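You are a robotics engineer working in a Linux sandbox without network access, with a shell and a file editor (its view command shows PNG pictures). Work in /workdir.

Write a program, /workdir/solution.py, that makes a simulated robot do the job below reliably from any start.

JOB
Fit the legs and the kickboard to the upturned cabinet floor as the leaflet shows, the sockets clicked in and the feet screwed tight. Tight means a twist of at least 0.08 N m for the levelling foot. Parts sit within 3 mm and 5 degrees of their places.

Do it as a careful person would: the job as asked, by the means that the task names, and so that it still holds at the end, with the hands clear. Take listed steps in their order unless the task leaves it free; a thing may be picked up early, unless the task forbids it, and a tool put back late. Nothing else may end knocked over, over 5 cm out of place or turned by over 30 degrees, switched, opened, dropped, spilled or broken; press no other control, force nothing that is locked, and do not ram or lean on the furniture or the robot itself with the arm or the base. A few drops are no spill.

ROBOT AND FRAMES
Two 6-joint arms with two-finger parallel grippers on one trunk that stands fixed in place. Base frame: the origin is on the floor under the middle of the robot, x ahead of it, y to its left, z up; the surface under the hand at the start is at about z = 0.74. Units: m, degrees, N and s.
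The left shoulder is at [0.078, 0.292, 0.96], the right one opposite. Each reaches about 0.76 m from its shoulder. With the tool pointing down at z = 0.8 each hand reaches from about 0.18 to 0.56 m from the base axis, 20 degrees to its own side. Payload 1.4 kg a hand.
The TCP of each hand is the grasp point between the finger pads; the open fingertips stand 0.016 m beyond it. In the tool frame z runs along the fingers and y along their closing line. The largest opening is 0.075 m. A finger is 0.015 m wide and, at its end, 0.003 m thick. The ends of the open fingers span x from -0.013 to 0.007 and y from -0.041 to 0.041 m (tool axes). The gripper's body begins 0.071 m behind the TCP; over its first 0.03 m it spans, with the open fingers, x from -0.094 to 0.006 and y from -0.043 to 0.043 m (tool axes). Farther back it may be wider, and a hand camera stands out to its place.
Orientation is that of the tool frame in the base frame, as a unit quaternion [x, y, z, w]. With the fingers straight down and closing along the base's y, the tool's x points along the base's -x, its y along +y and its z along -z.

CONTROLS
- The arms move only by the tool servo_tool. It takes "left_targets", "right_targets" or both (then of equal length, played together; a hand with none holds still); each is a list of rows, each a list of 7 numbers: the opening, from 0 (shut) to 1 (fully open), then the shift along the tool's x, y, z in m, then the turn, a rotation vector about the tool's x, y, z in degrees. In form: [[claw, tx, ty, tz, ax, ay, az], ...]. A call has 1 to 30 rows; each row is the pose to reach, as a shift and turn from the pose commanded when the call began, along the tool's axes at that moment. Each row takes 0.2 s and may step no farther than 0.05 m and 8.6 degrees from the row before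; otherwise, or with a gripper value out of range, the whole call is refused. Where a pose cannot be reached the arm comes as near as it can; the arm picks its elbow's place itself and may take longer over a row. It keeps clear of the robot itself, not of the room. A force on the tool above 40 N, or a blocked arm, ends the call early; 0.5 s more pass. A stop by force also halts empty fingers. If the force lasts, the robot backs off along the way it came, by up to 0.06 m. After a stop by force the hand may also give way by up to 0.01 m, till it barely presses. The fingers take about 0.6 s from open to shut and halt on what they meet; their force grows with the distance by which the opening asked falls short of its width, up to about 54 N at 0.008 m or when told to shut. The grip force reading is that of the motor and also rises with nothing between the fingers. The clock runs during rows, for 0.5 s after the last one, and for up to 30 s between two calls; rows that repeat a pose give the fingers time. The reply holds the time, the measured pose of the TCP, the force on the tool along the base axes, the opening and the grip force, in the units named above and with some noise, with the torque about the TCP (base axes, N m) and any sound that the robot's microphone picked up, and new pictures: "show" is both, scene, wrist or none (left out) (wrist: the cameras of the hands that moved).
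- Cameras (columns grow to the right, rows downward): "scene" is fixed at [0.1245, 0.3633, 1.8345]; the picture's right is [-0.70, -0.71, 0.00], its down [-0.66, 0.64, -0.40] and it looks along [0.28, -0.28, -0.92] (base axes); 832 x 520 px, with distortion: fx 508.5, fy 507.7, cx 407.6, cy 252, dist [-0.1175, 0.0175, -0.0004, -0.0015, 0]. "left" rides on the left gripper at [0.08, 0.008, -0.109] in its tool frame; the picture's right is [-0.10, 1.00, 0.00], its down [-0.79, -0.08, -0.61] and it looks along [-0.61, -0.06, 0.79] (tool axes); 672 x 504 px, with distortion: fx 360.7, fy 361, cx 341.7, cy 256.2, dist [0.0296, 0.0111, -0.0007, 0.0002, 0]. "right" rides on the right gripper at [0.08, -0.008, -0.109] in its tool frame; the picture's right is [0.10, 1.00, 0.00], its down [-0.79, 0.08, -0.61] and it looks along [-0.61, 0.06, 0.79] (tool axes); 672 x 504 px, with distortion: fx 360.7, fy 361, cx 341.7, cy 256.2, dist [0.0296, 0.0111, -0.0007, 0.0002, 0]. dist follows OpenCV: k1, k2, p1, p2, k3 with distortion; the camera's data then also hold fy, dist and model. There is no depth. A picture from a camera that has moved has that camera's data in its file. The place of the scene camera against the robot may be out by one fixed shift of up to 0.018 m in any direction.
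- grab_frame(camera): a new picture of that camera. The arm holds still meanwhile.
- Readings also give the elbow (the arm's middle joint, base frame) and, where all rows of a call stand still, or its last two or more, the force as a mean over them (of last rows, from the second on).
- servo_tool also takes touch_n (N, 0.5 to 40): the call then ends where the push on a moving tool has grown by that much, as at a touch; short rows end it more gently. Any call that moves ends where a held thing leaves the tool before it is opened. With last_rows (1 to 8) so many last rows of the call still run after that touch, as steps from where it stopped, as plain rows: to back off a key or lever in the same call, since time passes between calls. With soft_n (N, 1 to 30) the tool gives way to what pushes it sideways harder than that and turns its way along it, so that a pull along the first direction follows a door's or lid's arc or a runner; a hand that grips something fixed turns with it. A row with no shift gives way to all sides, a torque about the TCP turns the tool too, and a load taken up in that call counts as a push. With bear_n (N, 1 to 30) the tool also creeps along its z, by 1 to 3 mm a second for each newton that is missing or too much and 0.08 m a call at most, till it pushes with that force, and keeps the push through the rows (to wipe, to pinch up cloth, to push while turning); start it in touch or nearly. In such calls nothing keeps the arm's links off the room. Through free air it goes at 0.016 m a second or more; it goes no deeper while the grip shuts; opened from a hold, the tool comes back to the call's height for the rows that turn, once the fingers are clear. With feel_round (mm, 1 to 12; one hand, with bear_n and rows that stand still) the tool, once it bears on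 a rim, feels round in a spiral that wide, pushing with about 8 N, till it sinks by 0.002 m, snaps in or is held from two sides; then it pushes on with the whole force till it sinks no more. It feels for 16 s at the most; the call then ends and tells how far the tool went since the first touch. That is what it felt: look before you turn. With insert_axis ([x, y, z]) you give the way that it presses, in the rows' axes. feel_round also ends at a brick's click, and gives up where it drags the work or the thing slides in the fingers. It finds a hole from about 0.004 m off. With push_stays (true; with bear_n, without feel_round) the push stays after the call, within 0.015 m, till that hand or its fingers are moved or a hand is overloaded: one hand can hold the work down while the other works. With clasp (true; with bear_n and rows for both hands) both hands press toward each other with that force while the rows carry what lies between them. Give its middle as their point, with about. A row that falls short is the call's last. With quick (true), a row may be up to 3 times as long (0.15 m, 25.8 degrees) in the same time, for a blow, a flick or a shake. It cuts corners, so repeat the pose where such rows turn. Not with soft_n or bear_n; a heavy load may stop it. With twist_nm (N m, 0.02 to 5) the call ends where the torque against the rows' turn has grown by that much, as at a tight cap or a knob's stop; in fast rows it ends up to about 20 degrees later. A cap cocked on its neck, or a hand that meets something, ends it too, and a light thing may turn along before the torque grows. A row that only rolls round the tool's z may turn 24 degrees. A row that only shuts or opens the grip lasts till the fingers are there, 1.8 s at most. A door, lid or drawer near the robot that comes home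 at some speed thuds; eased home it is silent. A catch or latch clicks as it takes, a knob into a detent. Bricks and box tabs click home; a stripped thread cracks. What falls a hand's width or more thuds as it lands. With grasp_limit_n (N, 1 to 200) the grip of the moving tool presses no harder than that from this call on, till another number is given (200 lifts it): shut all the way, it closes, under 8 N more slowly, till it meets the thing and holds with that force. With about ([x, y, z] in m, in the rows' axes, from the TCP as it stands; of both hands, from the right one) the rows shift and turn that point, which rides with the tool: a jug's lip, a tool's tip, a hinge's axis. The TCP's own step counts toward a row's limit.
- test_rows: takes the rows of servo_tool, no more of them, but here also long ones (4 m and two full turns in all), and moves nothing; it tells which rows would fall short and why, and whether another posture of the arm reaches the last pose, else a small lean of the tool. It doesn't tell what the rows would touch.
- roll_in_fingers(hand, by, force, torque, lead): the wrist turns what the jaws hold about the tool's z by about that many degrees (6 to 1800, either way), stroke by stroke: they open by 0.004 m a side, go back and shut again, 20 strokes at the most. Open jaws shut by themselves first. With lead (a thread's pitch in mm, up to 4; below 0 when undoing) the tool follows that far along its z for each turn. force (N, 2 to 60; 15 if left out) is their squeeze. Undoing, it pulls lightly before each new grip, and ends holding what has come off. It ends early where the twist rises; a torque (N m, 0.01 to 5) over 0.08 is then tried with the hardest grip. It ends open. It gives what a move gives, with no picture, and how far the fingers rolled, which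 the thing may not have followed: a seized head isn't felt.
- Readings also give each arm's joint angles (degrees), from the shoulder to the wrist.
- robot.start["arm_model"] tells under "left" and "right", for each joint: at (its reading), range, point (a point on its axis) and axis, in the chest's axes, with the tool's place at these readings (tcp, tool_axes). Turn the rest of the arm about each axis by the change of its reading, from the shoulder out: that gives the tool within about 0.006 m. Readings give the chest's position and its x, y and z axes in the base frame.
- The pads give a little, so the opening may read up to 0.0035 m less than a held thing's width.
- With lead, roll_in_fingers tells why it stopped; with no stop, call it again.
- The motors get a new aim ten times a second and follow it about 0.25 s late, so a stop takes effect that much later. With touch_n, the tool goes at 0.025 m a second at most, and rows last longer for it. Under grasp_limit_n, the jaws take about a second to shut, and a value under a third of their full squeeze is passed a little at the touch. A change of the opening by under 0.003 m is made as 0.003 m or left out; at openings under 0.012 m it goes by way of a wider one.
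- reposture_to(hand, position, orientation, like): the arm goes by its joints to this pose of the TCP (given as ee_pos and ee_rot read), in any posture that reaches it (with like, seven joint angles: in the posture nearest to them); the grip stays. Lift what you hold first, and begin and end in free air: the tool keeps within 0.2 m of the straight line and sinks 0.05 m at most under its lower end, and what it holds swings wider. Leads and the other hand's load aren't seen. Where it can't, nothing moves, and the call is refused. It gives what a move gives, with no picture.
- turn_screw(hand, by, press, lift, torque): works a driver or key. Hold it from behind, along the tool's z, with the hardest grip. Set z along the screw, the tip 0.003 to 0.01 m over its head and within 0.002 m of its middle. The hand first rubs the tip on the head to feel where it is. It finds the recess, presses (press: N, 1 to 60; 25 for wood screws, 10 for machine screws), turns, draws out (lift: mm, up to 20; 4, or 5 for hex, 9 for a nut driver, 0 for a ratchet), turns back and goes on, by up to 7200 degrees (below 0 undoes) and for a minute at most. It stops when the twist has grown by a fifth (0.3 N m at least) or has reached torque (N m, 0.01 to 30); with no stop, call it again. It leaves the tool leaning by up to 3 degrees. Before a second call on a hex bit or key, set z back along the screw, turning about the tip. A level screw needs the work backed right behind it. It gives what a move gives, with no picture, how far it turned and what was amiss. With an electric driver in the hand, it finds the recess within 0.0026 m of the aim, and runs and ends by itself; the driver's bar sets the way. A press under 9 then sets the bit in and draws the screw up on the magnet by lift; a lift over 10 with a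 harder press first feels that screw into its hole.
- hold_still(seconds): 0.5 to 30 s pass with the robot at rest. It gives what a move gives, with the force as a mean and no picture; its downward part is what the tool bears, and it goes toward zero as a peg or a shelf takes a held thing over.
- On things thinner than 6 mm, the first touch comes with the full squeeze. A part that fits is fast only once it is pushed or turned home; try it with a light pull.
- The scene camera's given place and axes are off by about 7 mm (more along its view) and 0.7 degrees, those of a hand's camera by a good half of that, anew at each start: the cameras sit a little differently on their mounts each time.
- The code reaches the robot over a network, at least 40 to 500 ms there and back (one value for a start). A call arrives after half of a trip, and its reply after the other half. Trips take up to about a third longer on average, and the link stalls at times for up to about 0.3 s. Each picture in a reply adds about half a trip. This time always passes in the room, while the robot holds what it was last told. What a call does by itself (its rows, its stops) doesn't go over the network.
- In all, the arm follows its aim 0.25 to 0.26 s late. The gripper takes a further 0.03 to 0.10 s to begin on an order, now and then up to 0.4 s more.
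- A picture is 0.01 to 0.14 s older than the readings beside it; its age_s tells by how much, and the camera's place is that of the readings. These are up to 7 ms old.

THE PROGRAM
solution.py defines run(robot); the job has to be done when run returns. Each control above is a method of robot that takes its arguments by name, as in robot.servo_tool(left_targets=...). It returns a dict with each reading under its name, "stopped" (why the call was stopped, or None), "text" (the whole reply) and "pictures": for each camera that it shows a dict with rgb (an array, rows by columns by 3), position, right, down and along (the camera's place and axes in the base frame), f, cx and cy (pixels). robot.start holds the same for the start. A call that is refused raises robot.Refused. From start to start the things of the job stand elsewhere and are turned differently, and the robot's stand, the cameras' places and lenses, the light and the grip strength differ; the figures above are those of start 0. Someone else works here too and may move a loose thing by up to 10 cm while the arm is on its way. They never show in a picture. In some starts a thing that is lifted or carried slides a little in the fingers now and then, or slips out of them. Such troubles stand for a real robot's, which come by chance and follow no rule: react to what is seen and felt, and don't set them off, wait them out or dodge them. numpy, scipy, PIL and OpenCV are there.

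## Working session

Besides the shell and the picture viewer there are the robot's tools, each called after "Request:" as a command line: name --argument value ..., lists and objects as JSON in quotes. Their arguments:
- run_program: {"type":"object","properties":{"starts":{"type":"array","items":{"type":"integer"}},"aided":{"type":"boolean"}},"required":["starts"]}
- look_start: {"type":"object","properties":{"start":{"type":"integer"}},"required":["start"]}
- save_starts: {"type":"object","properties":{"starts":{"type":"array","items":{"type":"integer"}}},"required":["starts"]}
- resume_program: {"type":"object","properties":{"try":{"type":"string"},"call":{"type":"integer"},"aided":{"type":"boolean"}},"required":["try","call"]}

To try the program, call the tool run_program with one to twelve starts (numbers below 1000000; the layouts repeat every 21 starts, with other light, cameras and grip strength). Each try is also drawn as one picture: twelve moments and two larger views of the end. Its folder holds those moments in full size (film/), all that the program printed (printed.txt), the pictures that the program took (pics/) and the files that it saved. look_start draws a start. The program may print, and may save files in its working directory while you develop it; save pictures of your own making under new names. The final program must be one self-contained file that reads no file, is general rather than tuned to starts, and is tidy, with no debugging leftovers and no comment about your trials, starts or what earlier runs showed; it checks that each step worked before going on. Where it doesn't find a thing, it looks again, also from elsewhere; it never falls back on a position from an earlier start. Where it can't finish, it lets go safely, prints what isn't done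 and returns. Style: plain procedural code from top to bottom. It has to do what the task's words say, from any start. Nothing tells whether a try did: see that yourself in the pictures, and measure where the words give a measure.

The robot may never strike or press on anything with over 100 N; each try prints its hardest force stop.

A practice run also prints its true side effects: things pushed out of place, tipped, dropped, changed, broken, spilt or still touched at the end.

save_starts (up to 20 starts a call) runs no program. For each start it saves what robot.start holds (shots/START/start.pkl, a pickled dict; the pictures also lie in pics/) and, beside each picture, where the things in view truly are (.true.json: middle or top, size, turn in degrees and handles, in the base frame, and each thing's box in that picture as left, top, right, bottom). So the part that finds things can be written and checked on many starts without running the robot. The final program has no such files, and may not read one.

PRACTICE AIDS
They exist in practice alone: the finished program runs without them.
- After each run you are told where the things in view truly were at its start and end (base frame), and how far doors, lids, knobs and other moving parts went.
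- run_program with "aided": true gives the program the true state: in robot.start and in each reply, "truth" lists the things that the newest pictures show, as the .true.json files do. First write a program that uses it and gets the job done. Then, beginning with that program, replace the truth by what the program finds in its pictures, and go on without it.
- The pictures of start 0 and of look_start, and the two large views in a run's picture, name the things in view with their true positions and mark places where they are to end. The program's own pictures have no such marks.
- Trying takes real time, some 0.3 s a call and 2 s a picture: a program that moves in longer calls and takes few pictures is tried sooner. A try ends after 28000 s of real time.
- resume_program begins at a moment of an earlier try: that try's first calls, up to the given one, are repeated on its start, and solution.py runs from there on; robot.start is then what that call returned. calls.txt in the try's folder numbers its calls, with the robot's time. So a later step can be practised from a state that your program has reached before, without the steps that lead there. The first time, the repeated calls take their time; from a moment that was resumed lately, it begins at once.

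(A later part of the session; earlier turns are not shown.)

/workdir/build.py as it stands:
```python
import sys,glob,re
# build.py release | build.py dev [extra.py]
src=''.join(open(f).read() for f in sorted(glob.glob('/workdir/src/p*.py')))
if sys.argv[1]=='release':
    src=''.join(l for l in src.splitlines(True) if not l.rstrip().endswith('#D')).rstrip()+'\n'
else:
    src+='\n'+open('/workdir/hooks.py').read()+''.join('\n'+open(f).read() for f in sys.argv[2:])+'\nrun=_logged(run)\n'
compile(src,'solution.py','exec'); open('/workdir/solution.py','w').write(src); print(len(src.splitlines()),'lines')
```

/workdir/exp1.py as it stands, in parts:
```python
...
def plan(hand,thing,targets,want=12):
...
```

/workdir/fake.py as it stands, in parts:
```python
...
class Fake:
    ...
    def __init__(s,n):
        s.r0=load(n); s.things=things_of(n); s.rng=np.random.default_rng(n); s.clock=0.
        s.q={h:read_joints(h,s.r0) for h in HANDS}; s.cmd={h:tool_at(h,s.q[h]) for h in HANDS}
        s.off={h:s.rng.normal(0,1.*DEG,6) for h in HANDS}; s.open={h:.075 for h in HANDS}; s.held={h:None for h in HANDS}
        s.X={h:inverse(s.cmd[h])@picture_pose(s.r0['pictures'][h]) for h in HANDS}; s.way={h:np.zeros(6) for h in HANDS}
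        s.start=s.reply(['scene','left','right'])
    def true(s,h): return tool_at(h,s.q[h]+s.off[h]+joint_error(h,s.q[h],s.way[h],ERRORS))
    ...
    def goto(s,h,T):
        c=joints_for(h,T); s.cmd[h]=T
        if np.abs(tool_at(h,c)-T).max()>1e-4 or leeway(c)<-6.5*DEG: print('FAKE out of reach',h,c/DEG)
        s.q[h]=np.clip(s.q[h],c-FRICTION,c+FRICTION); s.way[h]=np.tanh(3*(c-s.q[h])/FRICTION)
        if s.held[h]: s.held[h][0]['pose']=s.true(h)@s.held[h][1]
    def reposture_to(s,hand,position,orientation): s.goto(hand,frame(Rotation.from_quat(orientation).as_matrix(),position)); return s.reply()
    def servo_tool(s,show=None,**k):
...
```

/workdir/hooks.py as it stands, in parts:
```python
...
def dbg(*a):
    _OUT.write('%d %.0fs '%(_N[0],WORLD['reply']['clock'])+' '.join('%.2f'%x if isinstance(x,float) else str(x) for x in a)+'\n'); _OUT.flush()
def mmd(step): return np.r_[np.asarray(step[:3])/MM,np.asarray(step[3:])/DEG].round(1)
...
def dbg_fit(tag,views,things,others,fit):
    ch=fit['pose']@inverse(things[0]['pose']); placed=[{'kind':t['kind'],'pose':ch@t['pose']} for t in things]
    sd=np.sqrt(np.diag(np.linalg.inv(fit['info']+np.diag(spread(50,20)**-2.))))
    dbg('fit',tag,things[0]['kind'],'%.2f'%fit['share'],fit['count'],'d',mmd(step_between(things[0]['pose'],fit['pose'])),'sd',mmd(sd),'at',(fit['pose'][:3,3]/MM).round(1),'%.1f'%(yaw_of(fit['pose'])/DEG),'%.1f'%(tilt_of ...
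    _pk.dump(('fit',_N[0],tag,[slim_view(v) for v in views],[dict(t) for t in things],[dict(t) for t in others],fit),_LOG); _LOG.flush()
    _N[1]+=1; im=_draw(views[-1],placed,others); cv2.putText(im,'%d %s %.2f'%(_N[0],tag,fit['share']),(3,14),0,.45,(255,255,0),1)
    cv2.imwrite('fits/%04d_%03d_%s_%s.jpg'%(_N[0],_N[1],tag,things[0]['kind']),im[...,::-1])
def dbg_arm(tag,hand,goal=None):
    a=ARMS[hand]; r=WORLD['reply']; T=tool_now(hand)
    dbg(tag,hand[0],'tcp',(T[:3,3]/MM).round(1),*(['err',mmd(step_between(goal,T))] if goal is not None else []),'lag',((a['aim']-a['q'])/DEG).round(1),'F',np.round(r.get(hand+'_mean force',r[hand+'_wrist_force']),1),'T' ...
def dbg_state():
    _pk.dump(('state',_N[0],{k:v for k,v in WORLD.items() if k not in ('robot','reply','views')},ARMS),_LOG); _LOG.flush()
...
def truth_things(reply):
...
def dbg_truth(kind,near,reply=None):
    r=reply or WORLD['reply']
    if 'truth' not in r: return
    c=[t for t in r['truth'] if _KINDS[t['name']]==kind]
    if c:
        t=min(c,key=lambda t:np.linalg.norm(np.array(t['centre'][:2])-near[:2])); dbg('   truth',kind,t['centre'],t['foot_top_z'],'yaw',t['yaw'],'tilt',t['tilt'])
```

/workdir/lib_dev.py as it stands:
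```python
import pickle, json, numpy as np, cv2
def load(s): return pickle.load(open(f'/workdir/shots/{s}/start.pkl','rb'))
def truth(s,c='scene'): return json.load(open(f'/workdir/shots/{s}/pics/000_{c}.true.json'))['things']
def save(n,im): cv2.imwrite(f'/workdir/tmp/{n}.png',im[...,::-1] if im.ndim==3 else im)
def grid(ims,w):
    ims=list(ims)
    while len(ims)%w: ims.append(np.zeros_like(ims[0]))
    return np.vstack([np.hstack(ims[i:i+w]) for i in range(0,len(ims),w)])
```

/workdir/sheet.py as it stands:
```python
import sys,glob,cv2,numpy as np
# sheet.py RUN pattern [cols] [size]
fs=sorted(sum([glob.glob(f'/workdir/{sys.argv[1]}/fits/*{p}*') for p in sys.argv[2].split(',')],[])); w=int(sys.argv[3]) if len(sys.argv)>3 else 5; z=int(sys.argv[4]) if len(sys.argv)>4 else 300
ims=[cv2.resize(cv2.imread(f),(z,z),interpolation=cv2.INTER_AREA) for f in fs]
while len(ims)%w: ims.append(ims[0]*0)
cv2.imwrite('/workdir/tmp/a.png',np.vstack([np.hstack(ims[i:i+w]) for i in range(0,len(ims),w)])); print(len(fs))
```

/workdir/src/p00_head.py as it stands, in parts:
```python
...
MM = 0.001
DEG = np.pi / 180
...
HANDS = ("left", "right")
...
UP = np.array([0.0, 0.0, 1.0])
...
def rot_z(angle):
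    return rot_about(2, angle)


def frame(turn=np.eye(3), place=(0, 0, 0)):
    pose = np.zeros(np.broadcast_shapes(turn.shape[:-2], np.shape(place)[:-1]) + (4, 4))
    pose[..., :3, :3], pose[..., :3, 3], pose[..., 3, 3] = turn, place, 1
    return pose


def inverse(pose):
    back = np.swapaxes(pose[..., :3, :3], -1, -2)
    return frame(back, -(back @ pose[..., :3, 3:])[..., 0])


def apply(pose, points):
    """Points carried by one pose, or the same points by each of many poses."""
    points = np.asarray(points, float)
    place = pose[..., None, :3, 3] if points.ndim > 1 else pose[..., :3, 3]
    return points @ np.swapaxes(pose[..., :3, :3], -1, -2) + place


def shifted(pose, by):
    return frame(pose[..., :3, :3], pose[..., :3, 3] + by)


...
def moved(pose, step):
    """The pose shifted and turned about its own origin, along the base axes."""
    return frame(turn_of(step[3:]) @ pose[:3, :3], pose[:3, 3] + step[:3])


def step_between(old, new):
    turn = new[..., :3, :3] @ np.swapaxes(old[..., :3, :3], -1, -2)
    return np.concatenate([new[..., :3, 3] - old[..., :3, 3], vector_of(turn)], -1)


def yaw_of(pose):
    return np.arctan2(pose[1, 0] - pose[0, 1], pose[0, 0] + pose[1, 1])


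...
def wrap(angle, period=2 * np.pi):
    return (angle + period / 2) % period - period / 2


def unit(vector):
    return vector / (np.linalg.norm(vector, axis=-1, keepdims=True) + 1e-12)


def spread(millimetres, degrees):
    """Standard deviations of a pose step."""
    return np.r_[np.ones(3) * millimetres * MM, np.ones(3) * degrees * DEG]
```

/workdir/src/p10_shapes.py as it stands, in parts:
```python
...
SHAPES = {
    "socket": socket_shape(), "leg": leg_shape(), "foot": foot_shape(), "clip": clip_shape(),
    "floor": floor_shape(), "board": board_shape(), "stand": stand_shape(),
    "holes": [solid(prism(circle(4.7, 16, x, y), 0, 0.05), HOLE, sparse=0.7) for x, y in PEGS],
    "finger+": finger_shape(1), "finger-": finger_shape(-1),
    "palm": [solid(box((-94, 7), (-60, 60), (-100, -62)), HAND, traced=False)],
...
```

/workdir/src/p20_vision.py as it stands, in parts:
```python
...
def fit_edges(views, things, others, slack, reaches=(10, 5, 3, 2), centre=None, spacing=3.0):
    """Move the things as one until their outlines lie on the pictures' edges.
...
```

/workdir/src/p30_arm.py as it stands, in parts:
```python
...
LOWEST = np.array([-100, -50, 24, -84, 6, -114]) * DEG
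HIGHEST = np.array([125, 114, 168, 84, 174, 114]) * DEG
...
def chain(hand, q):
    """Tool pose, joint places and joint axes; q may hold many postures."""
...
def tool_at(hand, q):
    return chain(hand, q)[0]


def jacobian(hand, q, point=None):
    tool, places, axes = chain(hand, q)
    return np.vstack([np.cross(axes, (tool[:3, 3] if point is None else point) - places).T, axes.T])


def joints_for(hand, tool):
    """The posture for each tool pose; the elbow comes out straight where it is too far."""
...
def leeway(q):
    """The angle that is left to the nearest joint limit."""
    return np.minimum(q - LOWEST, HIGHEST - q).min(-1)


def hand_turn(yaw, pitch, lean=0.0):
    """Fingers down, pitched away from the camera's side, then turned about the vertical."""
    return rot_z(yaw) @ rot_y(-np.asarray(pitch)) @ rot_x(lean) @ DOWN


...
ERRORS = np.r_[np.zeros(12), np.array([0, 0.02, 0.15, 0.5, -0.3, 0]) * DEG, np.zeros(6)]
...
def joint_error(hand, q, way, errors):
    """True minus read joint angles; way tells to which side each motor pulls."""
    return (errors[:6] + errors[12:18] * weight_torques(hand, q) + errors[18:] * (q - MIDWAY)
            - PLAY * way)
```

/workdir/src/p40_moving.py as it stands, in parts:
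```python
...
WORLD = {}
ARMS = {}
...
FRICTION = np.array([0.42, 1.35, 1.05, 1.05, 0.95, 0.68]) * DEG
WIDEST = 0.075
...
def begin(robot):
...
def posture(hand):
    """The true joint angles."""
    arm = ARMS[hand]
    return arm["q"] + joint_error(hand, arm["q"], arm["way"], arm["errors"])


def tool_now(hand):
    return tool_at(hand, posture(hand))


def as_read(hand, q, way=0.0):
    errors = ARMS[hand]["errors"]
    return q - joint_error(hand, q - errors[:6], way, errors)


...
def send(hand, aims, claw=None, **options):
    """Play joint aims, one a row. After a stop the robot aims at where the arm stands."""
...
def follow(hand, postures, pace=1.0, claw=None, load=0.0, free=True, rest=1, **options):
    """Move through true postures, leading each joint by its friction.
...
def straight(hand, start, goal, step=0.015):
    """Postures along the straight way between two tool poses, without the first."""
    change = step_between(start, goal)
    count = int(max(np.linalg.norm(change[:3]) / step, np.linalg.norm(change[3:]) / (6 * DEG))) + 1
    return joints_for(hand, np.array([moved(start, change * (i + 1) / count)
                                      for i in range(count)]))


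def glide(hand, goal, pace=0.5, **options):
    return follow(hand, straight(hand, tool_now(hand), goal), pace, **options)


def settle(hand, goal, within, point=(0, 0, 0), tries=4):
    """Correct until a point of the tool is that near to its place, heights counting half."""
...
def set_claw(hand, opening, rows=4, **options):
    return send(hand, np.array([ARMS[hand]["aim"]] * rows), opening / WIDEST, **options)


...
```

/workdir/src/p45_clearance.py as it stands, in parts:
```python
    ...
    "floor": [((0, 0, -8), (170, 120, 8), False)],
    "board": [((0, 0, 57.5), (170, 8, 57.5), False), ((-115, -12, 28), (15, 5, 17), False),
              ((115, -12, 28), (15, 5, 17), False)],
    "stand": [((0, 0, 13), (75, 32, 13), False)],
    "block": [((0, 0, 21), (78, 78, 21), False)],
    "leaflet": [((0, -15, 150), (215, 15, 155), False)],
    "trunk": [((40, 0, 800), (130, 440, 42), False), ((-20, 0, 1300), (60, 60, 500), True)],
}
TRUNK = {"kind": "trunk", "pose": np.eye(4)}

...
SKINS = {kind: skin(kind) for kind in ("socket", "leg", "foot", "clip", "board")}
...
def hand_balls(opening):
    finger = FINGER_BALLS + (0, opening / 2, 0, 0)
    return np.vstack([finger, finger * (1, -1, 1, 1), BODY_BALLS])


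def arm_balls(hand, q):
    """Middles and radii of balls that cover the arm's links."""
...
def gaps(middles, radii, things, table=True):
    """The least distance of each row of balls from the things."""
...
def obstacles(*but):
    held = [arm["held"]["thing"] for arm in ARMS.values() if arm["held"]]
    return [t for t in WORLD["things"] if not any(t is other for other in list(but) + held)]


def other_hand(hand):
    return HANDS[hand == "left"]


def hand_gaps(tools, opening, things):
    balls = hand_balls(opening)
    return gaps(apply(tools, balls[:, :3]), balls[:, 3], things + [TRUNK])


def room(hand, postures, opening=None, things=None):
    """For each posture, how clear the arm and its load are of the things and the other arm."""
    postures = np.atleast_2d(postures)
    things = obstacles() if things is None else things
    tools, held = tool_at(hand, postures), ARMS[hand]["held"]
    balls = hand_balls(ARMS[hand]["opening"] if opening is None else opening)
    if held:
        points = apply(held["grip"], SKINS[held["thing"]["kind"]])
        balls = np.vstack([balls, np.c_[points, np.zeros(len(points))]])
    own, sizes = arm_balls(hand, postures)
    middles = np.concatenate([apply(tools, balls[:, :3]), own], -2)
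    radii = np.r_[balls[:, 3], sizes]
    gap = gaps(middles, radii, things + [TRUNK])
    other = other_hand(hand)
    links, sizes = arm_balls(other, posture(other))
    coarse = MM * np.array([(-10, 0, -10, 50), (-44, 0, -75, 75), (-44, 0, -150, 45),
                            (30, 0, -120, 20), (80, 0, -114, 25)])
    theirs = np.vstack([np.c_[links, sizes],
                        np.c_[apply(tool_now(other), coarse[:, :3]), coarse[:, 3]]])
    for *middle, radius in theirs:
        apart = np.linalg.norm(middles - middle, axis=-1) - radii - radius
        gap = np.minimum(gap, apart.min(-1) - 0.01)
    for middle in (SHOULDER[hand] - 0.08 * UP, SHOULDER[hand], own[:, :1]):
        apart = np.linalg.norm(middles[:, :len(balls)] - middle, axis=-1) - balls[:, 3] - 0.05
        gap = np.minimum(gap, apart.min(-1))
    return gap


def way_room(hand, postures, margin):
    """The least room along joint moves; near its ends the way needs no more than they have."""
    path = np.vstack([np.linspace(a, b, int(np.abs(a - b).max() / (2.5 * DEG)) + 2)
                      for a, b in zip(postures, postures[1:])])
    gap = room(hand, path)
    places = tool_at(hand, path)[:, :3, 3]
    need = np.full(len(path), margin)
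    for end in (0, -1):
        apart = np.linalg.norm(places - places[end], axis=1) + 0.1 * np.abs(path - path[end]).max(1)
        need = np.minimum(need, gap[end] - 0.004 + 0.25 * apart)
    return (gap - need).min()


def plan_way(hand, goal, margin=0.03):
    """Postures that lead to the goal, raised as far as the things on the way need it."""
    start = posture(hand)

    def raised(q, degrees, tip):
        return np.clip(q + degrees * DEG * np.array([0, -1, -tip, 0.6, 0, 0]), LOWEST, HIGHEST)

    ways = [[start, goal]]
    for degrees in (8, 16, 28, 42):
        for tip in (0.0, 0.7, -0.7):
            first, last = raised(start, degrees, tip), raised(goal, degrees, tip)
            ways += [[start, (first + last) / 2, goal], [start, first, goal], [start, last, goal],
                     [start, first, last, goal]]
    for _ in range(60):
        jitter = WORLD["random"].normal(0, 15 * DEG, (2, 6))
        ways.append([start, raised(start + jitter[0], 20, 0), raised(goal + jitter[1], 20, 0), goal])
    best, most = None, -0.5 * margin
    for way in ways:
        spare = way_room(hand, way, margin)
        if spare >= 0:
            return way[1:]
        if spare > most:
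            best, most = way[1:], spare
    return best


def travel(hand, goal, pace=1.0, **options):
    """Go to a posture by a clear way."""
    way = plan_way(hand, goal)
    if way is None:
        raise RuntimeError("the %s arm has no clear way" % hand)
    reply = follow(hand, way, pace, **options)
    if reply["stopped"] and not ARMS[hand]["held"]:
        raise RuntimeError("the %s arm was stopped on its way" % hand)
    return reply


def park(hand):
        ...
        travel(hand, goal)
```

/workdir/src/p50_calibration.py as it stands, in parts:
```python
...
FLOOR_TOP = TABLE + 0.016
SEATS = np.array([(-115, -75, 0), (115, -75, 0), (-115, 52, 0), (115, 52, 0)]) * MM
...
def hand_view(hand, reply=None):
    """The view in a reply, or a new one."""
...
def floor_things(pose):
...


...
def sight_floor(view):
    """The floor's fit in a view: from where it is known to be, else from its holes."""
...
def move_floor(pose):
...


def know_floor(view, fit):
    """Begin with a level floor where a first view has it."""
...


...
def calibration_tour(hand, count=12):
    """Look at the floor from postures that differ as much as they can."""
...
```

```bash
cd /workdir; python3 - <<'E'
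s=open('src/p45_clearance.py').read()
s=s.replace('''    "board": [((0, 0, 57.5), (170, 8, 57.5), False), ((-115, -12, 28), (15, 5, 17), False),
              ((115, -12, 28), (15, 5, 17), False)],
    "stand": [((0, 0, 13), (75, 32, 13), False)],''','''    "board": [((0, 0, 57.5), (170, 8, 57.5), False), ((-115, -12, 38), (15, 5, 16), False),
              ((115, -12, 38), (15, 5, 16), False)],
    "stand": [((0, 0, 15), (69, 30, 15), False)],''')
s=s.replace('''    "trunk": [((40, 0, 800), (130, 440, 42), False), ((-20, 0, 1300), (60, 60, 500), True)],
}
TRUNK = {"kind": "trunk", "pose": np.eye(4)}''','''    "trunk": [((40, 0, 800), (146, 456, 58), False), ((-20, 0, 1300), (75, 75, 500), True)],
    "shoulders": [((60, y, 900), (72, 72, 120), True) for y in (-300, 300)],
}
TRUNK = {"kind": "trunk", "pose": np.eye(4)}
SHOULDERS = {"kind": "shoulders", "pose": np.eye(4)}''')
i=s.index('def hand_gaps'); j=s.index('def way_room')
s=s[:i]+'''def hand_gaps(tools, opening, things):
    balls = hand_balls(opening)
    return gaps(apply(tools, balls[:, :3]), balls[:, 3], things)


def own_room(hand, postures, opening):
    """How clear the arm is of the robot itself, which judges that by its readings."""
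    postures = as_read(hand, postures)
    own, sizes = arm_balls(hand, postures)
    balls = hand_balls(opening)
    middles = apply(tool_at(hand, postures), balls[:, :3])
    gap = np.minimum(gaps(middles, balls[:, 3], [TRUNK, SHOULDERS], False),
                     gaps(own, sizes, [TRUNK], False))
    upper = np.linalg.norm(middles - own[:, :1], axis=-1) - balls[:, 3] - 0.055
    return np.minimum(gap, upper.min(-1))


def load_balls(hand, opening):
    """Balls that cover the hand and what it holds."""
    balls, held = hand_balls(opening), ARMS[hand]["held"]
    if held:
        points = apply(held["grip"], SKINS[held["thing"]["kind"]])
        balls = np.vstack([balls, np.c_[points, np.zeros(len(points))]])
    return balls


def room(hand, postures, things=None):
    """For each posture, how clear the arm and its load are of the things and the robot."""
    postures, opening = np.atleast_2d(postures), ARMS[hand]["opening"]
    balls = load_balls(hand, opening)
    own, sizes = arm_balls(hand, postures)
    middles = np.concatenate([apply(tool_at(hand, postures), balls[:, :3]), own], -2)
    radii = np.r_[balls[:, 3], sizes]
    gap = gaps(middles, radii, (obstacles() if things is None else things) + [TRUNK])
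    other = other_hand(hand)
    links, sizes = arm_balls(other, posture(other))
    coarse = MM * np.array([(-10, 0, -10, 50), (-44, 0, -75, 75), (-44, 0, -150, 45),
                            (30, 0, -120, 20), (80, 0, -114, 25)])
    theirs = np.vstack([np.c_[links, sizes],
                        np.c_[apply(tool_now(other), coarse[:, :3]), coarse[:, 3]]])
    for *middle, radius in theirs:
        apart = np.linalg.norm(middles - middle, axis=-1) - radii - radius
        gap = np.minimum(gap, apart.min(-1) - 0.01)
    return np.minimum(gap, own_room(hand, postures, opening))


'''+s[j:]
i=s.index('def plan_way'); j=s.index('def travel')
s=s[:i]+'''def lifted(hand, q, height):
    """The posture that has the hand and its load above that height, tipped as little as it can."""
    tool, _, axes = chain(hand, q)
    balls = load_balls(hand, ARMS[hand]["opening"])
    outward = np.cross(axes[1], UP)
    for tip, back in sorted(product(range(0, 50, 4), range(0, 30, 2)), key=lambda c: c[0] + 3 * c[1]):
        pose = moved(tool, np.r_[-0.01 * back * outward, -tip * DEG * axes[1]])
        rise = height - (apply(pose, balls[:, :3])[:, 2] - balls[:, 3]).min()
        if rise <= 0 and not tip and not back:
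            return q
        higher = joints_for(hand, shifted(pose, max(rise, 0) * UP))
        if leeway(higher) > min(leeway(q), 0):
            return higher
    return q


def ways_to(hand, goal):
    """Ways worth trying: over all that may stand on the table, unless the goal is near."""
    start = posture(hand)
    if np.abs(goal - start).max() < 12 * DEG:
        yield [start, goal]
    for height in (0.865, 0.9, 0.93, 0.97, 1.02):
        first, last = lifted(hand, start, height), lifted(hand, goal, height)
        yield [start, first, last, goal]
        yield [start, first, lifted(hand, (first + last) / 2, height), last, goal]
    for _ in range(60):
        height = WORLD["random"].uniform(0.87, 1.02)
        ends = [lifted(hand, q, height) for q in (start, goal)]
        between = np.clip(np.array(ends) + WORLD["random"].normal(0, 18 * DEG, (2, 6)), LOWEST, HIGHEST)
        yield [start, ends[0], *between, ends[1], goal]


def plan_way(hand, goal, margin=0.03):
    """Postures that lead to the goal, raised as far as the things on the way need it."""
    best, most = None, -0.5 * margin
    for way in ways_to(hand, goal):
        spare = way_room(hand, way, margin)
        if spare > most:
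            best, most = [b for a, b in zip(way, way[1:]) if np.abs(a - b).max() > 0] or [goal], spare
        if spare >= 0:
            break
    return best


'''+s[j:]
s=s.replace('''    if reply["stopped"] and not ARMS[hand]["held"]:
        raise RuntimeError("the %s arm was stopped on its way" % hand)
    return reply''','''    return unhindered(hand, reply)''')
s=s.replace('''def travel(''','''def unhindered(hand, reply):
    if reply["stopped"]:
        raise RuntimeError("the %s arm was stopped: %s" % (hand, reply["stopped"]))
    return reply


def travel(''')
open('src/p45_clearance.py','w').write(s)
E
cat > src/p60_grasping.py <<'E'
# ---------------------------------------------------------------- taking parts

# Per part: the height on its axis where the fingers take it, and its width there.
HOLDS = {"socket": (0.0345, 0.0446), "leg": (0.068, 0.032), "clip": (0.0195, 0.0408),
         "foot": (0.058, 0.0534)}
# Per part: its height over the floor when it is home, and how far above that it enters.
FITS = {"socket": (-0.010, 0.010), "leg": (0.008, 0.020), "clip": (0.028, 0.075),
        "foot": (0.073, 0.030)}
TURNS = {"socket": 4, "leg": 4, "clip": 1, "foot": 24}


def home_of(kind, seat, turn=0.0):
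    """A part's fitted pose in the floor's frame."""
    return frame(rot_z(turn), SEATS[seat] + FITS[kind][0] * UP)


def open_width(kind):
    return min(HOLDS[kind][1] + 0.02, WIDEST)


def backed_off(tools, distance):
    """Tool poses drawn back, halfway between straight up and along the fingers."""
    return shifted(tools, distance * unit(UP - tools[..., :3, 2]))


def grasps_of(thing):
    """Tool poses that hold a part with the fingers closing level."""
    kind, pose = thing["kind"], thing["pose"]
    yaw, pitch = (a.ravel() * DEG for a in np.meshgrid(np.arange(0, 360, 6), np.arange(-24, 80, 4)))
    tools = frame(hand_turn(yaw, pitch), apply(pose, HOLDS[kind][0] * UP))
    if kind == "clip":
        tools = tools[np.abs(tools[:, :3, 1] @ pose[:3, 0]) > 0.82]
    return tools


def feasible(hand, tools, opening, things, rise):
    """Which tool poses the hand can go down to, and how much room it has there."""
    q = joints_for(hand, tools)
    gap = np.full(len(tools), -1.0)
    keep = np.nonzero((leeway(q) > 2 * DEG)
                      & (leeway(joints_for(hand, backed_off(tools, rise))) > 0))[0]
    for part in (0.0, 0.4, 1.0):
        if len(keep):
            poses = backed_off(tools[keep], part * rise)
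            there = np.minimum(hand_gaps(poses, opening, things),
                               own_room(hand, joints_for(hand, poses), opening) - 0.004)
            gap[keep] = np.minimum(gap[keep], there) if part else there
            keep = keep[gap[keep] > 0]
    return gap


def press_cost(hand, tools, axis):
    """How badly a push down the axis through this point loads the wrist."""
    q = joints_for(hand, tools)
    places = chain(hand, q)[1]
    levers = np.linalg.norm(places[:, 3:5, :2] - axis[:2], axis=-1)
    return levers.sum(1) + 0.02 * np.abs(q[:, 5]) + 0.03 * np.maximum(1 - leeway(q) / (10 * DEG), 0)


def fitting_plan(hand, thing, seat):
    """The best grasp for fitting a part at a seat: its cost, the tool pose and the part's turn."""
    kind = thing["kind"]
    things = obstacles(thing)
    tools = grasps_of(thing)
    tools = tools[tools[:, 2, 2] < -np.cos(29 * DEG)]
    gap = feasible(hand, tools, open_width(kind), things, 0.05)
    tools, gap = tools[gap > 0], gap[gap > 0]
    under = [t for t in things if t.get("seat") != seat or kind == "leg"]
    best = None
    for turn in np.arange(TURNS[kind]) * 2 * np.pi / TURNS[kind] if len(tools) else []:
        home = WORLD["floor"]["pose"] @ home_of(kind, seat, turn)
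        there = home @ inverse(thing["pose"]) @ tools
        top = joints_for(hand, shifted(there, (FITS[kind][1] + 0.015) * UP))
        keep = np.nonzero(leeway(top) > 0)[0]
        if len(keep):
            space = feasible(hand, there[keep], open_width(kind), under, 0.01)
            cost = press_cost(hand, there[keep], home[:3, 3]) + np.where(space > 0, 0, np.inf)
            cost += 8 * np.maximum(0.003 - np.minimum(space, gap[keep]), 0)
            if cost.min() < (best["cost"] if best else np.inf):
                best = {"hand": hand, "thing": thing, "cost": cost.min(), "turn": turn,
                        "tool": tools[keep[cost.argmin()]]}
    return best


def drawn(*but):
    return [t for t in obstacles(*but) if t["kind"] in SHAPES]


def measure(view, thing, slack, reaches=(10, 5, 3, 2)):
    fit = fit_edges([view], [thing], drawn(thing), slack, reaches)
    dbg_fit("m", [view], [thing], drawn(thing), fit)  #D
    return fit


def standing(pose, height):
    return frame(rot_z(yaw_of(pose)), (*pose[:2, 3], height))


def pick(plan):
    """Take a part up, looking at it on the way down."""
    hand, thing, tool = plan["hand"], plan["thing"], plan["tool"]
    kind = thing["kind"]
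    over = backed_off(tool, 0.05)
    reply = travel(hand, joints_for(hand, over), claw=open_width(kind) / WIDEST, rest=2, show="wrist")
    fit = measure(hand_view(hand, reply), thing, np.r_[0.02, 0.02, 0.002, 0.003, 0.003, 0.2])
    if fit["share"] < 0.6:
        raise RuntimeError("the %s isn't where it was" % kind)
    pose = standing(fit["pose"], thing["pose"][2, 3])
    tool = frame(tool[:3, :3], apply(pose, HOLDS[kind][0] * UP))
    thing["pose"] = pose
    unhindered(hand, follow(hand, np.vstack([
        straight(hand, tool_now(hand), backed_off(tool, 0.02)),
        straight(hand, backed_off(tool, 0.02), tool, 0.005)]), 0.3))
    settle(hand, tool, 0.0015)
    dbg_arm("at grasp", hand, tool)  #D
    set_claw(hand, 0.0, 5)
    dbg_arm("shut", hand, tool)  #D
    if abs(ARMS[hand]["opening"] + 0.001 - HOLDS[kind][1]) > 0.004:
        raise RuntimeError("the fingers missed the %s" % kind)
    grip = inverse(tool_now(hand)) @ pose
    grip[1, 3] -= apply(grip, HOLDS[kind][0] * UP)[1]
    ARMS[hand]["held"] = {"thing": thing, "grip": grip}
    unhindered(hand, glide(hand, backed_off(tool_now(hand), 0.04)))


def part_now(hand):
    return tool_now(hand) @ ARMS[hand]["held"]["grip"]


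def tool_for(hand, part):
    return part @ inverse(ARMS[hand]["held"]["grip"])


def let_go(hand, rise):
    """Open without strain on the part, and draw the hand up. Returns the view from there."""
    thing = ARMS[hand]["held"]["thing"]
    thing["pose"], tool = part_now(hand), tool_now(hand)
    ARMS[hand]["held"] = None
    set_claw(hand, open_width(thing["kind"]))
    dbg_arm("open", hand, tool)  #D
    goal = next(pose for pose in (shifted(tool, rise * UP), backed_off(tool, rise), tool)
                if pose is tool or leeway(joints_for(hand, pose)) > -2 * DEG)
    return hand_view(hand, glide(hand, goal, 0.4, rest=2, show="wrist"))


E
cat > src/p70_fitting.py <<'E'
# ---------------------------------------------------------------- fitting parts

def floor_near(view, seat, others):
    """The floor's pose as a view has it, weighted toward one seat."""
    pose = WORLD["floor"]["pose"]
    things = floor_things(pose)
    things.insert(0, things.pop(seat + 1))
    things += [t for t in obstacles() if t.get("fitted") and t["kind"] == "socket"]
    others = [t for t in drawn(WORLD["floor"], *things)] + others
    fit = fit_edges([view], things, others, np.r_[0.006, 0.006, 0.002, 0.005, 0.005, 0.02], (10, 5, 3, 2))
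    dbg_fit("floor", [view], things, others, fit)  #D
    if fit["share"] < 0.55 or fit["count"] < 25:
        raise RuntimeError("the cabinet floor isn't where it was")
    pose = fit["pose"] @ frame(place=-SEATS[seat])
    move_floor(standing(fit["pose"], FLOOR_TOP) @ frame(place=-SEATS[seat]))
    return pose


def sight_seat(hand, seat, turn, reply=None):
    """Measure the held part and its seat in one picture. Returns the part's fitted pose."""
    held = ARMS[hand]["held"]
    thing, view = held["thing"], hand_view(hand, reply)
    thing["pose"] = view["tool"] @ held["grip"]
    home = floor_near(view, seat, [thing]) @ home_of(thing["kind"], seat, turn)
    fit = measure(view, thing, np.r_[0.003, 0.003, 0.002, 0.025, 0.025, 0.05])
    if fit["share"] < 0.55:
        raise RuntimeError("the %s isn't in the fingers as it was" % thing["kind"])
    held["grip"] = inverse(view["tool"]) @ fit["pose"]
    return home


def hold_over(hand, home, height, within):
    goal = tool_for(hand, shifted(home, height * UP))
    return settle(hand, goal, within, ARMS[hand]["held"]["grip"][:3, 3])


def line_up(hand, seat, turn):
    """Bring the held part to just above its seat. Returns its fitted pose."""
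    kind = ARMS[hand]["held"]["thing"]["kind"]
    entry = FITS[kind][1]
    home = WORLD["floor"]["pose"] @ home_of(kind, seat, turn)
    goal = joints_for(hand, tool_for(hand, shifted(home, (entry + 0.015) * UP)))
    home = sight_seat(hand, seat, turn, travel(hand, goal, rest=2, show="wrist"))
    unhindered(hand, glide(hand, tool_for(hand, shifted(home, (entry + 0.006) * UP)), 0.2, rest=2))
    home = sight_seat(hand, seat, turn)
    hold_over(hand, home, entry + 0.003, 0.0007)
    dbg_part("lined up", hand, home)  #D
    return home


def lower(hand, home, height, force, step=0.002, **options):
    """Take the held part down to a height over its fitted pose, with a push that grows to force."""
    start = (part_now(hand)[:3, 3] - home[:3, 3]) @ UP
    heights = np.linspace(start, height, int(abs(start - height) / step) + 3)[1:]
    postures = joints_for(hand, tool_for(hand, shifted(home, heights[:, None] * UP)))
    push = jacobian(hand, postures[-1], home[:3, 3])[:3].T @ -UP
    forces = np.linspace(*force, len(heights)) if np.ndim(force) else np.full(len(heights), force)
    reply = follow(hand, postures, 1.0, load=forces[:, None] * push, free=False, rest=2, **options)
    dbg_part("lower %.0f %s" % (height / MM, force), hand, home)  #D
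    return reply


def height_over(hand, home):
    return part_now(hand)[2, 3] - home[2, 3]


E
cat >> hooks.py <<'E'
def dbg_part(tag,hand,T):
    a=ARMS[hand]; r=WORLD['reply']
    dbg(tag,'err',*mmd(step_between(T,part_now(hand))),'lag',*((a['aim']-a['q'])/DEG).round(1),'F',*np.round(r.get(hand+'_mean force',r[hand+'_wrist_force']),0),'T',*r[hand+'_wrist_torque'])
E
sed -i "s/'%.2f'%x if isinstance(x,float)/'%g'%round(x,2) if isinstance(x,float)/" hooks.py
cat > exp3.py <<'E'
import pickle
def setup(robot,hands):
    begin(robot)
    for h in HANDS:
        v=hand_view(h,robot.start); fit=sight_floor(v)
        if fit and not WORLD['floor']: know_floor(v,fit)
    th=truth_things(robot.start)
    WORLD['things']+=[t for t in th if t['kind']!='floor']
    for h in HANDS: park(h)
    for h in hands:
        calibration_tour(h); park(h)
    th=truth_things(robot.servo_tool(left_targets=[[1,0,0,0,0,0,0]],show='scene'))
    WORLD['things']=[WORLD['floor']]+[t for t in th if t['kind']!='floor']
    dbg('floor',WORLD['floor']['pose'][:3,3]/MM,yaw_of(WORLD['floor']['pose'])/DEG); dbg_truth('floor',np.zeros(2),robot.start)
    WORLD['views']=[]
def scene_truth(kind,near):
    r=send('left',np.array([ARMS['left']['aim']]),show='both'); dbg_truth(kind,near,r)
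def bring(kind,seat,hands=HANDS):
    plans=[p for h in hands for t in WORLD['things'] if t['kind']==kind and not t.get('fitted') for p in [fitting_plan(h,t,seat)] if p]
    p=min(plans,key=lambda p:p['cost']); h=p['hand']; dbg('PLAN',kind,seat,h,p['cost'],joints_for(h,p['tool'])/DEG)
    park(other_hand(h)); pick(p); return h,line_up(h,seat,p['turn'])
def done(h,seat,home,rise):
    t=ARMS[h]['held']['thing']; v=let_go(h,rise); dbg_truth(t['kind'],home[:2,3]); t.update(fitted=True,seat=seat); measure(v,t,spread(3,3))
def run(robot):
    setup(robot,HANDS)
    for seat in (2,3):
        h,home=bring('socket',seat); WORLD['sounds']=''
        lower(h,home,.005,(0,3))
        for f in (10,16,22,28,34):
            lower(h,home,-.0005,f)
            if 'snap' in WORLD['sounds']: break
        lower(h,home,0,0); done(h,seat,home,.045)
    for seat in (2,3):
        h,home=bring('leg',seat)
        for z,f in ((.014,2),(.008,2),(.002,3),(-.002,6),(-.002,12),(-.002,20),(0,0)): lower(h,home,z,f)
        done(h,seat,home,.06)
    for seat in (2,3):
        h,home=bring('clip',seat)
        for z,f in ((.068,2),(.055,2),(.03,2),(.005,2),(-.002,5),(0,0)): lower(h,home,z,f)
        done(h,seat,home,.11)
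    h,home=bring('foot',3)
    for z,f in ((.026,1),(.02,1),(.014,1)): lower(h,home,z,f,show='wrist'); dbg_truth('foot',home[:2,3])
    dbg_state()
E
python3 build.py dev exp3.py; time python3 fake.py 11; tail -30 tmp/fake11/out.txt | cut -c1-200
```

```text
1506 lines
CRASH tion.py", line 1499, in run
    h,home=bring('clip',seat)
           ~~~~~^^^^^^^^^^^^^
  File "/workdir/solution.py", line 1481, in bring
    p=min(plans,key=lambda p:p['cost']); h=p['hand']; dbg('PLAN',kind,seat,h,p['cost'],joints_for(h,p['tool'])/DEG)
ValueError: min() iterable argument is empty

127 301s PLAN leg 3 left 0.06 [-22.87  18.94 123.11  38.36 110.    91.2 ]
130 308s fit m leg 0.99 255 d [-0.  -0.4  0.5  0.1  0.  -0.2] sd [0.1 0.1 0.2 0.1 0.1 0.9] at [333.  431.6 740.5] 77.8 0.1
135 315s at grasp l tcp [332.5 430.8 804.9] err [-0.5 -0.7 -3.1 -0.3  0.3 -0. ] lag [-0.2 -1.4  0.5  1.   1.  -0.4] F [0 0 0] T [0, 0, 0] o 52 0
136 317s shut l tcp [332.5 430.8 804.9] err [-0.5 -0.7 -3.1 -0.3  0.3 -0. ] lag [-0.2 -1.4  0.5  1.   1.  -0.4] F [0 0 0] T [0, 0, 0] o 32 50
140 327s fit floor holes 0.93 138 d [-0.3  0.   0.  -0.2  0.2 -0.3] sd [0.2 0.2 0.2 0.2 0.2 0.1] at [ 395.4 -119.1  756. ] -88.2 0.3
140 327s fit m leg 0.94 169 d [-0.6 -0.6  0.1 -0.1  0.   0.3] sd [0.2 0.2 0.1 0.1 0.1 1.3] at [ 396.  -118.8  800.2] -87.5 0.3
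142 329s fit floor holes 0.92 158 d [ 0.3 -0.2  0.1 -0.3  0.2 -0. ] sd [0.1 0.1 0.1 0.1 0.1 0.1] at [ 395.7 -119.4  756.1] -88.2 0.4
142 329s fit m leg 0.93 153 d [-0.   0.   0.   0.   0.  -0.4] sd [0.2 0.2 0.1 0.1 0.1 1.9] at [ 396.4 -118.2  787.4] -88.2 0.0
146 334s lined up err 2.9 -0.7 23.7 -0.3 -0.3 0.2 lag 0.4 0.6 1.1 0.6 -0.5 0.3 F 0 0 0 T 0 0 0
147 336s lower 14 2 err -4.5 7 3.9 1.4 1 0 lag 0.2 0.8 1.1 -1.1 -0.5 0.3 F 0 0 0 T 0 0 0
148 338s lower 8 2 err -4 6.4 -3.2 1.2 0.9 0 lag 0.2 -0.3 -0.5 1.1 -0.5 0.3 F 0 0 0 T 0 0 0
149 340s lower 2 3 err -5.4 8.1 -8.8 1.4 1 0.1 lag 0.2 0.2 -0.6 1.1 -0.5 0.3 F 0 0 0 T 0 0 0
150 342s lower -2 6 err -9 12.5 -21.1 2.5 1.9 0 lag 0.2 0.3 0.3 1 -0.5 0.3 F 0 0 0 T 0 0 0
151 345s lower -2 12 err -27.6 35.5 -49 6.8 5.4 0.1 lag 0.2 -0 -1 1.1 -0.4 0.3 F 0 0 0 T 0 0 0
152 352s lower -2 20 err -51.7 65.4 -88.5 12.6 10 0 lag 0.2 -1.3 -1 1.1 -0.4 0.3 F 0 0 0 T 0 0 0
154 363s lower 0 0 err -2.7 4.8 -9 0.8 0.5 0.1 lag 0.2 -0.8 -1 1 -0.4 0.3 F 0 0 0 T 0 0 0
155 365s open l tcp [ 394.2 -114.3  819.8] err [0. 0. 0. 0. 0. 0.] lag [ 0.2 -0.8 -1.   1.  -0.4  0.3] F [0 0 0] T [0, 0, 0] o 52 0
156 367s    truth leg [0.393, -0.115, 0.755] [np.float64(0.755), 0] yaw -88 tilt 1
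156 367s fit m leg 1.00 162 d [ 0.  -0.   0.3 -0.  -0.   0.4] sd [0.3 0.5 0.2 0.3 0.2 2.4] at [ 393.  -114.6  755.3] -87.7 0.9
Traceback (most recent call last):
  File "/workdir/solution.py", line 1437, in wrapped
    try: run(_Proxy(robot))
         ~~~^^^^^^^^^^^^^^^
  File "/workdir/solution.py", line 1499, in run
    h,home=bring('clip',seat)
           ~~~~~^^^^^^^^^^^^^
  File "/workdir/solution.py", line 1481, in bring
    p=min(plans,key=lambda p:p['cost']); h=p['hand']; dbg('PLAN',kind,seat,h,p['cost'],joints_for(h,p['tool'])/DEG)
ValueError: min() iterable argument is empty
cpu 11 s
real	0m9.869s
user	0m11.168s
sys	0m0.096s
```

```bash
cd /workdir; python3 - <<'E'
s=open('exp3.py').read()
s=s.replace("lower(h,home,.005,(0,3))","lower(h,home,.003,0)").replace("for f in (10,16,22,28,34):","for f in (5,10,16,22,28,34):")
s=s.replace("((.014,2),(.008,2),(.002,3),(-.002,6),(-.002,12),(-.002,20),(0,0))","((.014,0),(.008,0),(.002,0),(-.002,0),(-.001,4),(-.001,10),(-.001,18),(0,0))")
s=s.replace("((.068,2),(.055,2),(.03,2),(.005,2),(-.002,5),(0,0))","((.068,0),(.055,0),(.03,0),(.005,0),(-.002,0),(-.001,4),(0,0))")
s=s.replace("((.026,1),(.02,1),(.014,1))","((.026,0),(.02,0),(.014,0),(.008,0))")
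open('exp3.py','w').write(s)
s=open('fake.py').read()
s=s.replace("""        s.q[h]=np.clip(s.q[h],c-FRICTION,c+FRICTION); s.way[h]=np.tanh(3*(c-s.q[h])/FRICTION)
        if s.held[h]: s.held[h][0]['pose']=s.true(h)@s.held[h][1]
""","""        old=s.q[h]; s.q[h]=np.clip(s.q[h],c-FRICTION,c+FRICTION); s.way[h]=np.tanh(3*(c-s.q[h])/FRICTION)
        if s.held[h]:
            t=s.held[h][0]; was=t['pose']; P=s.true(h)@s.held[h][1]; fl=[t for t in s.things if t['kind']=='floor'][0]['pose']; loc=apply(inverse(fl),was[:3,3])
            low=.756 if abs(loc[0])<.17 and abs(loc[1])<.12 else .74
            if t['kind'] in FITS and np.linalg.norm(SEATS[:,:2]-loc[:2],axis=1).min()<.004: low=.756+FITS[t['kind']][0]+(max(0,.016-s.turned.get(id(t),0)*.004/2/np.pi) if t['kind']=='foot' else 0)
            if P[2,3]<low-1e-4 and was[2,2]>.9:
                if t['kind']=='foot' and low>.8:
                    d=-wrap(yaw_of(P)-yaw_of(was)); d=min(d,4*2*np.pi-s.turned.get(id(t),0)); s.turned[id(t)]=s.turned.get(id(t),0)+d; was=frame(rot_z(-d)@was[:3,:3],was[:3,3])
                if t['kind']=='socket' and low<.75 and low>.741 and not t.get('snapped') and P[2,3]<low-.01: t['snapped']=True; s.heard='snap'
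                P=frame(was[:3,:3],(*was[:2,3],low)); q=joints_for(h,P@inverse(s.held[h][1])); s.q[h]=q-s.off[h]-joint_error(h,q-s.off[h],s.way[h],ERRORS)
            t['pose']=s.true(h)@s.held[h][1]
""").replace("s.clock=0.\n","s.clock=0.; s.turned={}; s.heard=None\n").replace("        for h in HANDS:\n            T=tool_at(h,s.q[h]); r.update","        if s.heard: r['heard']=s.heard; s.heard=None\n        for h in HANDS:\n            T=tool_at(h,s.q[h]); r.update")
open('fake.py','w').write(s)
E
python3 build.py dev exp3.py; for s in 0 3 8 12; do python3 fake.py $s | tail -1; grep PLAN tmp/fake$s/out.txt | cut -c1-100 | tail -4; done
```

```text
1506 lines
106 206s PLAN leg 3 left 0.02 [-39.34  27.47 110.32  33.61  98.4   44.03]
131 250s PLAN clip 2 right 0.12 [  5.43  66.27  52.46  61.58  62.   -90.65]
157 304s PLAN clip 3 right 0.04 [ 25.96  16.74 142.84   9.8   84.39 -27.52]
183 352s PLAN foot 3 right 0.02 [ -5.69  16.23 129.82  30.26 101.42  71.94]

55 122s PLAN socket 3 left 0.03 [-29.18  60.35  59.77  50.51 103.02  53.75]
75 157s PLAN leg 2 left 0.02 [-38.52  32.59 102.1   35.14  83.58 -31.95]
102 202s PLAN leg 3 left 0.06 [-21.41  23.6  117.24  21.25  80.94 -25.98]
    p=min(plans,key=lambda p:p['cost']); h=p['hand']; dbg('PLAN',kind,seat,h,p['cost'],joints_for(h,

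58 124s PLAN socket 3 left 0.02 [-38.08  18.05 134.8   25.05  78.18 -79.86]
81 162s PLAN leg 2 left 0.02 [-40.46  31.06 104.72  32.54  92.79  13.26]
108 208s PLAN leg 3 left 0.02 [  1.38  40.6   88.26  44.82  79.78 -58.05]
    p=min(plans,key=lambda p:p['cost']); h=p['hand']; dbg('PLAN',kind,seat,h,p['cost'],joints_for(h,
102 206s PLAN leg 3 left 0.08 [-2.52 66.42 41.88 47.94 86.55 -7.79]
124 244s PLAN clip 2 left 0.04 [ 59.54  79.09  26.29  58.98  86.59 -11.99]
149 294s PLAN clip 3 right 0.2 [-12.37  31.45 122.39  32.15  84.7   41.35]
174 347s PLAN foot 3 right 0.02 [ 31.5    3.87 145.56  21.39  82.24 -39.87]
```

Request:
run_program --starts '[0,12]' --aided true

```text
start 0: the program ran to its end; ended at 107 s after 42 calls; force stops 0; side effects: none; picture: runs/013_start0/film.png
truly, at the start (base frame, m): cabinet floor middle [0.317, 0.049, 0.748], turned -93.0 degrees; cabinet leg middle [0.508, 0.284, 0.787], turned 170.0 degrees; cabinet leg middle [0.565, 0.135, 0.787], turned 162.0 degrees; cabinet leg middle [0.429, 0.325, 0.787], turned -28.0 degrees; cabinet leg middle [0.339, 0.521, 0.787], turned -50.0 degrees; plinth clip middle [0.285, -0.186, 0.748], turned -20.0 degrees; plinth clip middle [0.561, -0.202, 0.748], turned -12.0 degrees; green kickboard middle [0.509, 0.03, 0.803], turned -90.0 degrees; leg socket middle [0.214, 0.35, 0.759], turned 32.0 degrees; levelling foot middle [0.574, -0.118, 0.772], turned 23.0 degrees; leg socket middle [0.28, 0.447, 0.759], turned 91.0 degrees; levelling foot middle [0.342, -0.32, 0.772], turned -163.0 degrees; leg socket middle [0.348, 0.312, 0.759], turned 150.0 degrees; levelling foot middle [0.206, -0.189, 0.772], turned 159.0 degrees; leg socket middle [0.45, 0.465, 0.759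], turned 35.0 degrees; levelling foot middle [0.393, -0.145, 0.772], turned -37.0 degrees
truly, at the end (base frame, m): cabinet floor middle [0.317, 0.049, 0.748], turned -93.0 degrees; cabinet leg middle [0.508, 0.284, 0.787], turned 170.0 degrees; cabinet leg middle [0.565, 0.135, 0.787], turned 162.0 degrees; cabinet leg middle [0.429, 0.325, 0.787], turned -28.0 degrees; cabinet leg middle [0.339, 0.521, 0.787], turned -50.0 degrees; plinth clip middle [0.285, -0.186, 0.748], turned -20.0 degrees; plinth clip middle [0.561, -0.202, 0.748], turned -12.0 degrees; green kickboard middle [0.509, 0.03, 0.803], turned -90.0 degrees; levelling foot middle [0.574, -0.118, 0.772], turned 23.0 degrees; leg socket middle [0.28, 0.447, 0.759], turned 91.0 degrees; levelling foot middle [0.342, -0.32, 0.772], turned -163.0 degrees; leg socket middle [0.348, 0.312, 0.759], turned 150.0 degrees; levelling foot middle [0.206, -0.189, 0.772], turned 159.0 degrees; leg socket middle [0.45, 0.465, 0.759], turned 35.0 degrees; levelling foot middle [0.393, -0.145, 0.772], turned -37.0 degrees
CRASH ^^^^^^^^^^^
  File "solution.py", line 1482, in bring
    park(other_hand(h)); pick(p); return h,line_up(h,seat,p['turn'])
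                         ~~~~^^^
  File "solution.py", line 1283, in pick
    raise RuntimeError("the %s isn't where it was" % kind)
RuntimeError: the socket isn't where it was

start 12: the program ran to its end; ended at 103 s after 41 calls; force stops 0; side effects: none; picture: runs/013_start12/film.png
truly, at the start (base frame, m): cabinet floor middle [0.377, 0.032, 0.748], turned -91.0 degrees; cabinet leg middle [0.675, 0.424, 0.787], turned -146.0 degrees; cabinet leg middle [0.533, 0.434, 0.787], turned 42.0 degrees; cabinet leg middle [0.678, 0.089, 0.787], turned 88.0 degrees; cabinet leg middle [0.63, 0.321, 0.787], turned -114.0 degrees; plinth clip middle [0.342, -0.19, 0.748], turned -173.0 degrees; plinth clip middle [0.315, -0.308, 0.748], turned 65.0 degrees; green kickboard middle [0.559, 0.03, 0.803], turned -90.0 degrees; leg socket middle [0.355, 0.29, 0.759], turned 36.0 degrees; levelling foot middle [0.593, -0.263, 0.772], turned 76.0 degrees; leg socket middle [0.281, 0.501, 0.759], turned 40.0 degrees; levelling foot middle [0.25, -0.19, 0.772], turned 86.0 degrees; leg socket middle [0.478, 0.306, 0.759], turned -152.0 degrees; levelling foot middle [0.635, -0.124, 0.772], turned -67.0 degrees; leg socket middle [0.444, 0.471, 0.759], turned -134.0 degrees; levelling foot middle [0.411, -0.397, 0.772], turned -2.0 degrees
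truly, at the end (base frame, m): cabinet floor middle [0.377, 0.032, 0.748], turned -91.0 degrees; cabinet leg middle [0.675, 0.424, 0.787], turned -146.0 degrees; cabinet leg middle [0.533, 0.434, 0.787], turned 42.0 degrees; cabinet leg middle [0.678, 0.089, 0.787], turned 88.0 degrees; cabinet leg middle [0.63, 0.321, 0.787], turned -114.0 degrees; plinth clip middle [0.342, -0.19, 0.748], turned -173.0 degrees; plinth clip middle [0.315, -0.308, 0.748], turned 65.0 degrees; green kickboard middle [0.559, 0.03, 0.803], turned -90.0 degrees; leg socket middle [0.355, 0.29, 0.759], turned 36.0 degrees; levelling foot middle [0.593, -0.263, 0.772], turned 76.0 degrees; leg socket middle [0.281, 0.501, 0.759], turned 40.0 degrees; levelling foot middle [0.25, -0.19, 0.772], turned 86.0 degrees; leg socket middle [0.478, 0.306, 0.759], turned -152.0 degrees; levelling foot middle [0.635, -0.124, 0.772], turned -67.0 degrees; leg socket middle [0.444, 0.471, 0.759], turned -134.0 degrees; levelling foot middle [0.411, -0.397, 0.772], turned -2.0 degrees
CRASH ^^^^^^^^^^^
  File "solution.py", line 1482, in bring
    park(other_hand(h)); pick(p); return h,line_up(h,seat,p['turn'])
                         ~~~~^^^
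  File "solution.py", line 1283, in pick
    raise RuntimeError("the %s isn't where it was" % kind)
RuntimeError: the socket isn't where it was
```

```bash
cd /workdir; grep -v '^  ' runs/013_start0/out.txt | cut -c1-220; grep -v '^  ' runs/013_start12/out.txt | cut -c1-220; python3 sheet.py "runs/013_start*" _m_ 2 400
```

```text
40 100s floor [321.28  49.29 756.  ] -93.19
40 100s    truth floor [0.317, 0.049, 0.748] [0.74, 0.756] yaw -93 tilt 0
40 100s PLAN socket 2 left 0.02 [-34.86  16.91 136.85  16.63  97.21  36.54]
42 107s fit m socket 0.46 70 d [ 1.6  3.3 -0.2  0.  -0.  -0.1] sd [0.2 0.5 0.4 1.3 0.6 0.3] at [281.6 450.3 739.8] 90.9 0.0
Traceback (most recent call last):
RuntimeError: the socket isn't where it was
cpu 7 s
39 95s floor [365.89  31.81 756.  ] -91.26
39 95s    truth floor [0.377, 0.032, 0.748] [0.74, 0.756] yaw -91 tilt 0
39 95s PLAN socket 2 left 0.02 [  0.33  43.49  91.6   43.57  78.07 -83.53]
41 103s fit m socket 0.36 53 d [-4.2  1.6 -0.9 -0.   0.   0. ] sd [0.4 0.8 0.7 1.6 1.1 0.4] at [473.8 307.6 739.1] -152.0 0.0
Traceback (most recent call last):
RuntimeError: the socket isn't where it was
cpu 7 s
2
```

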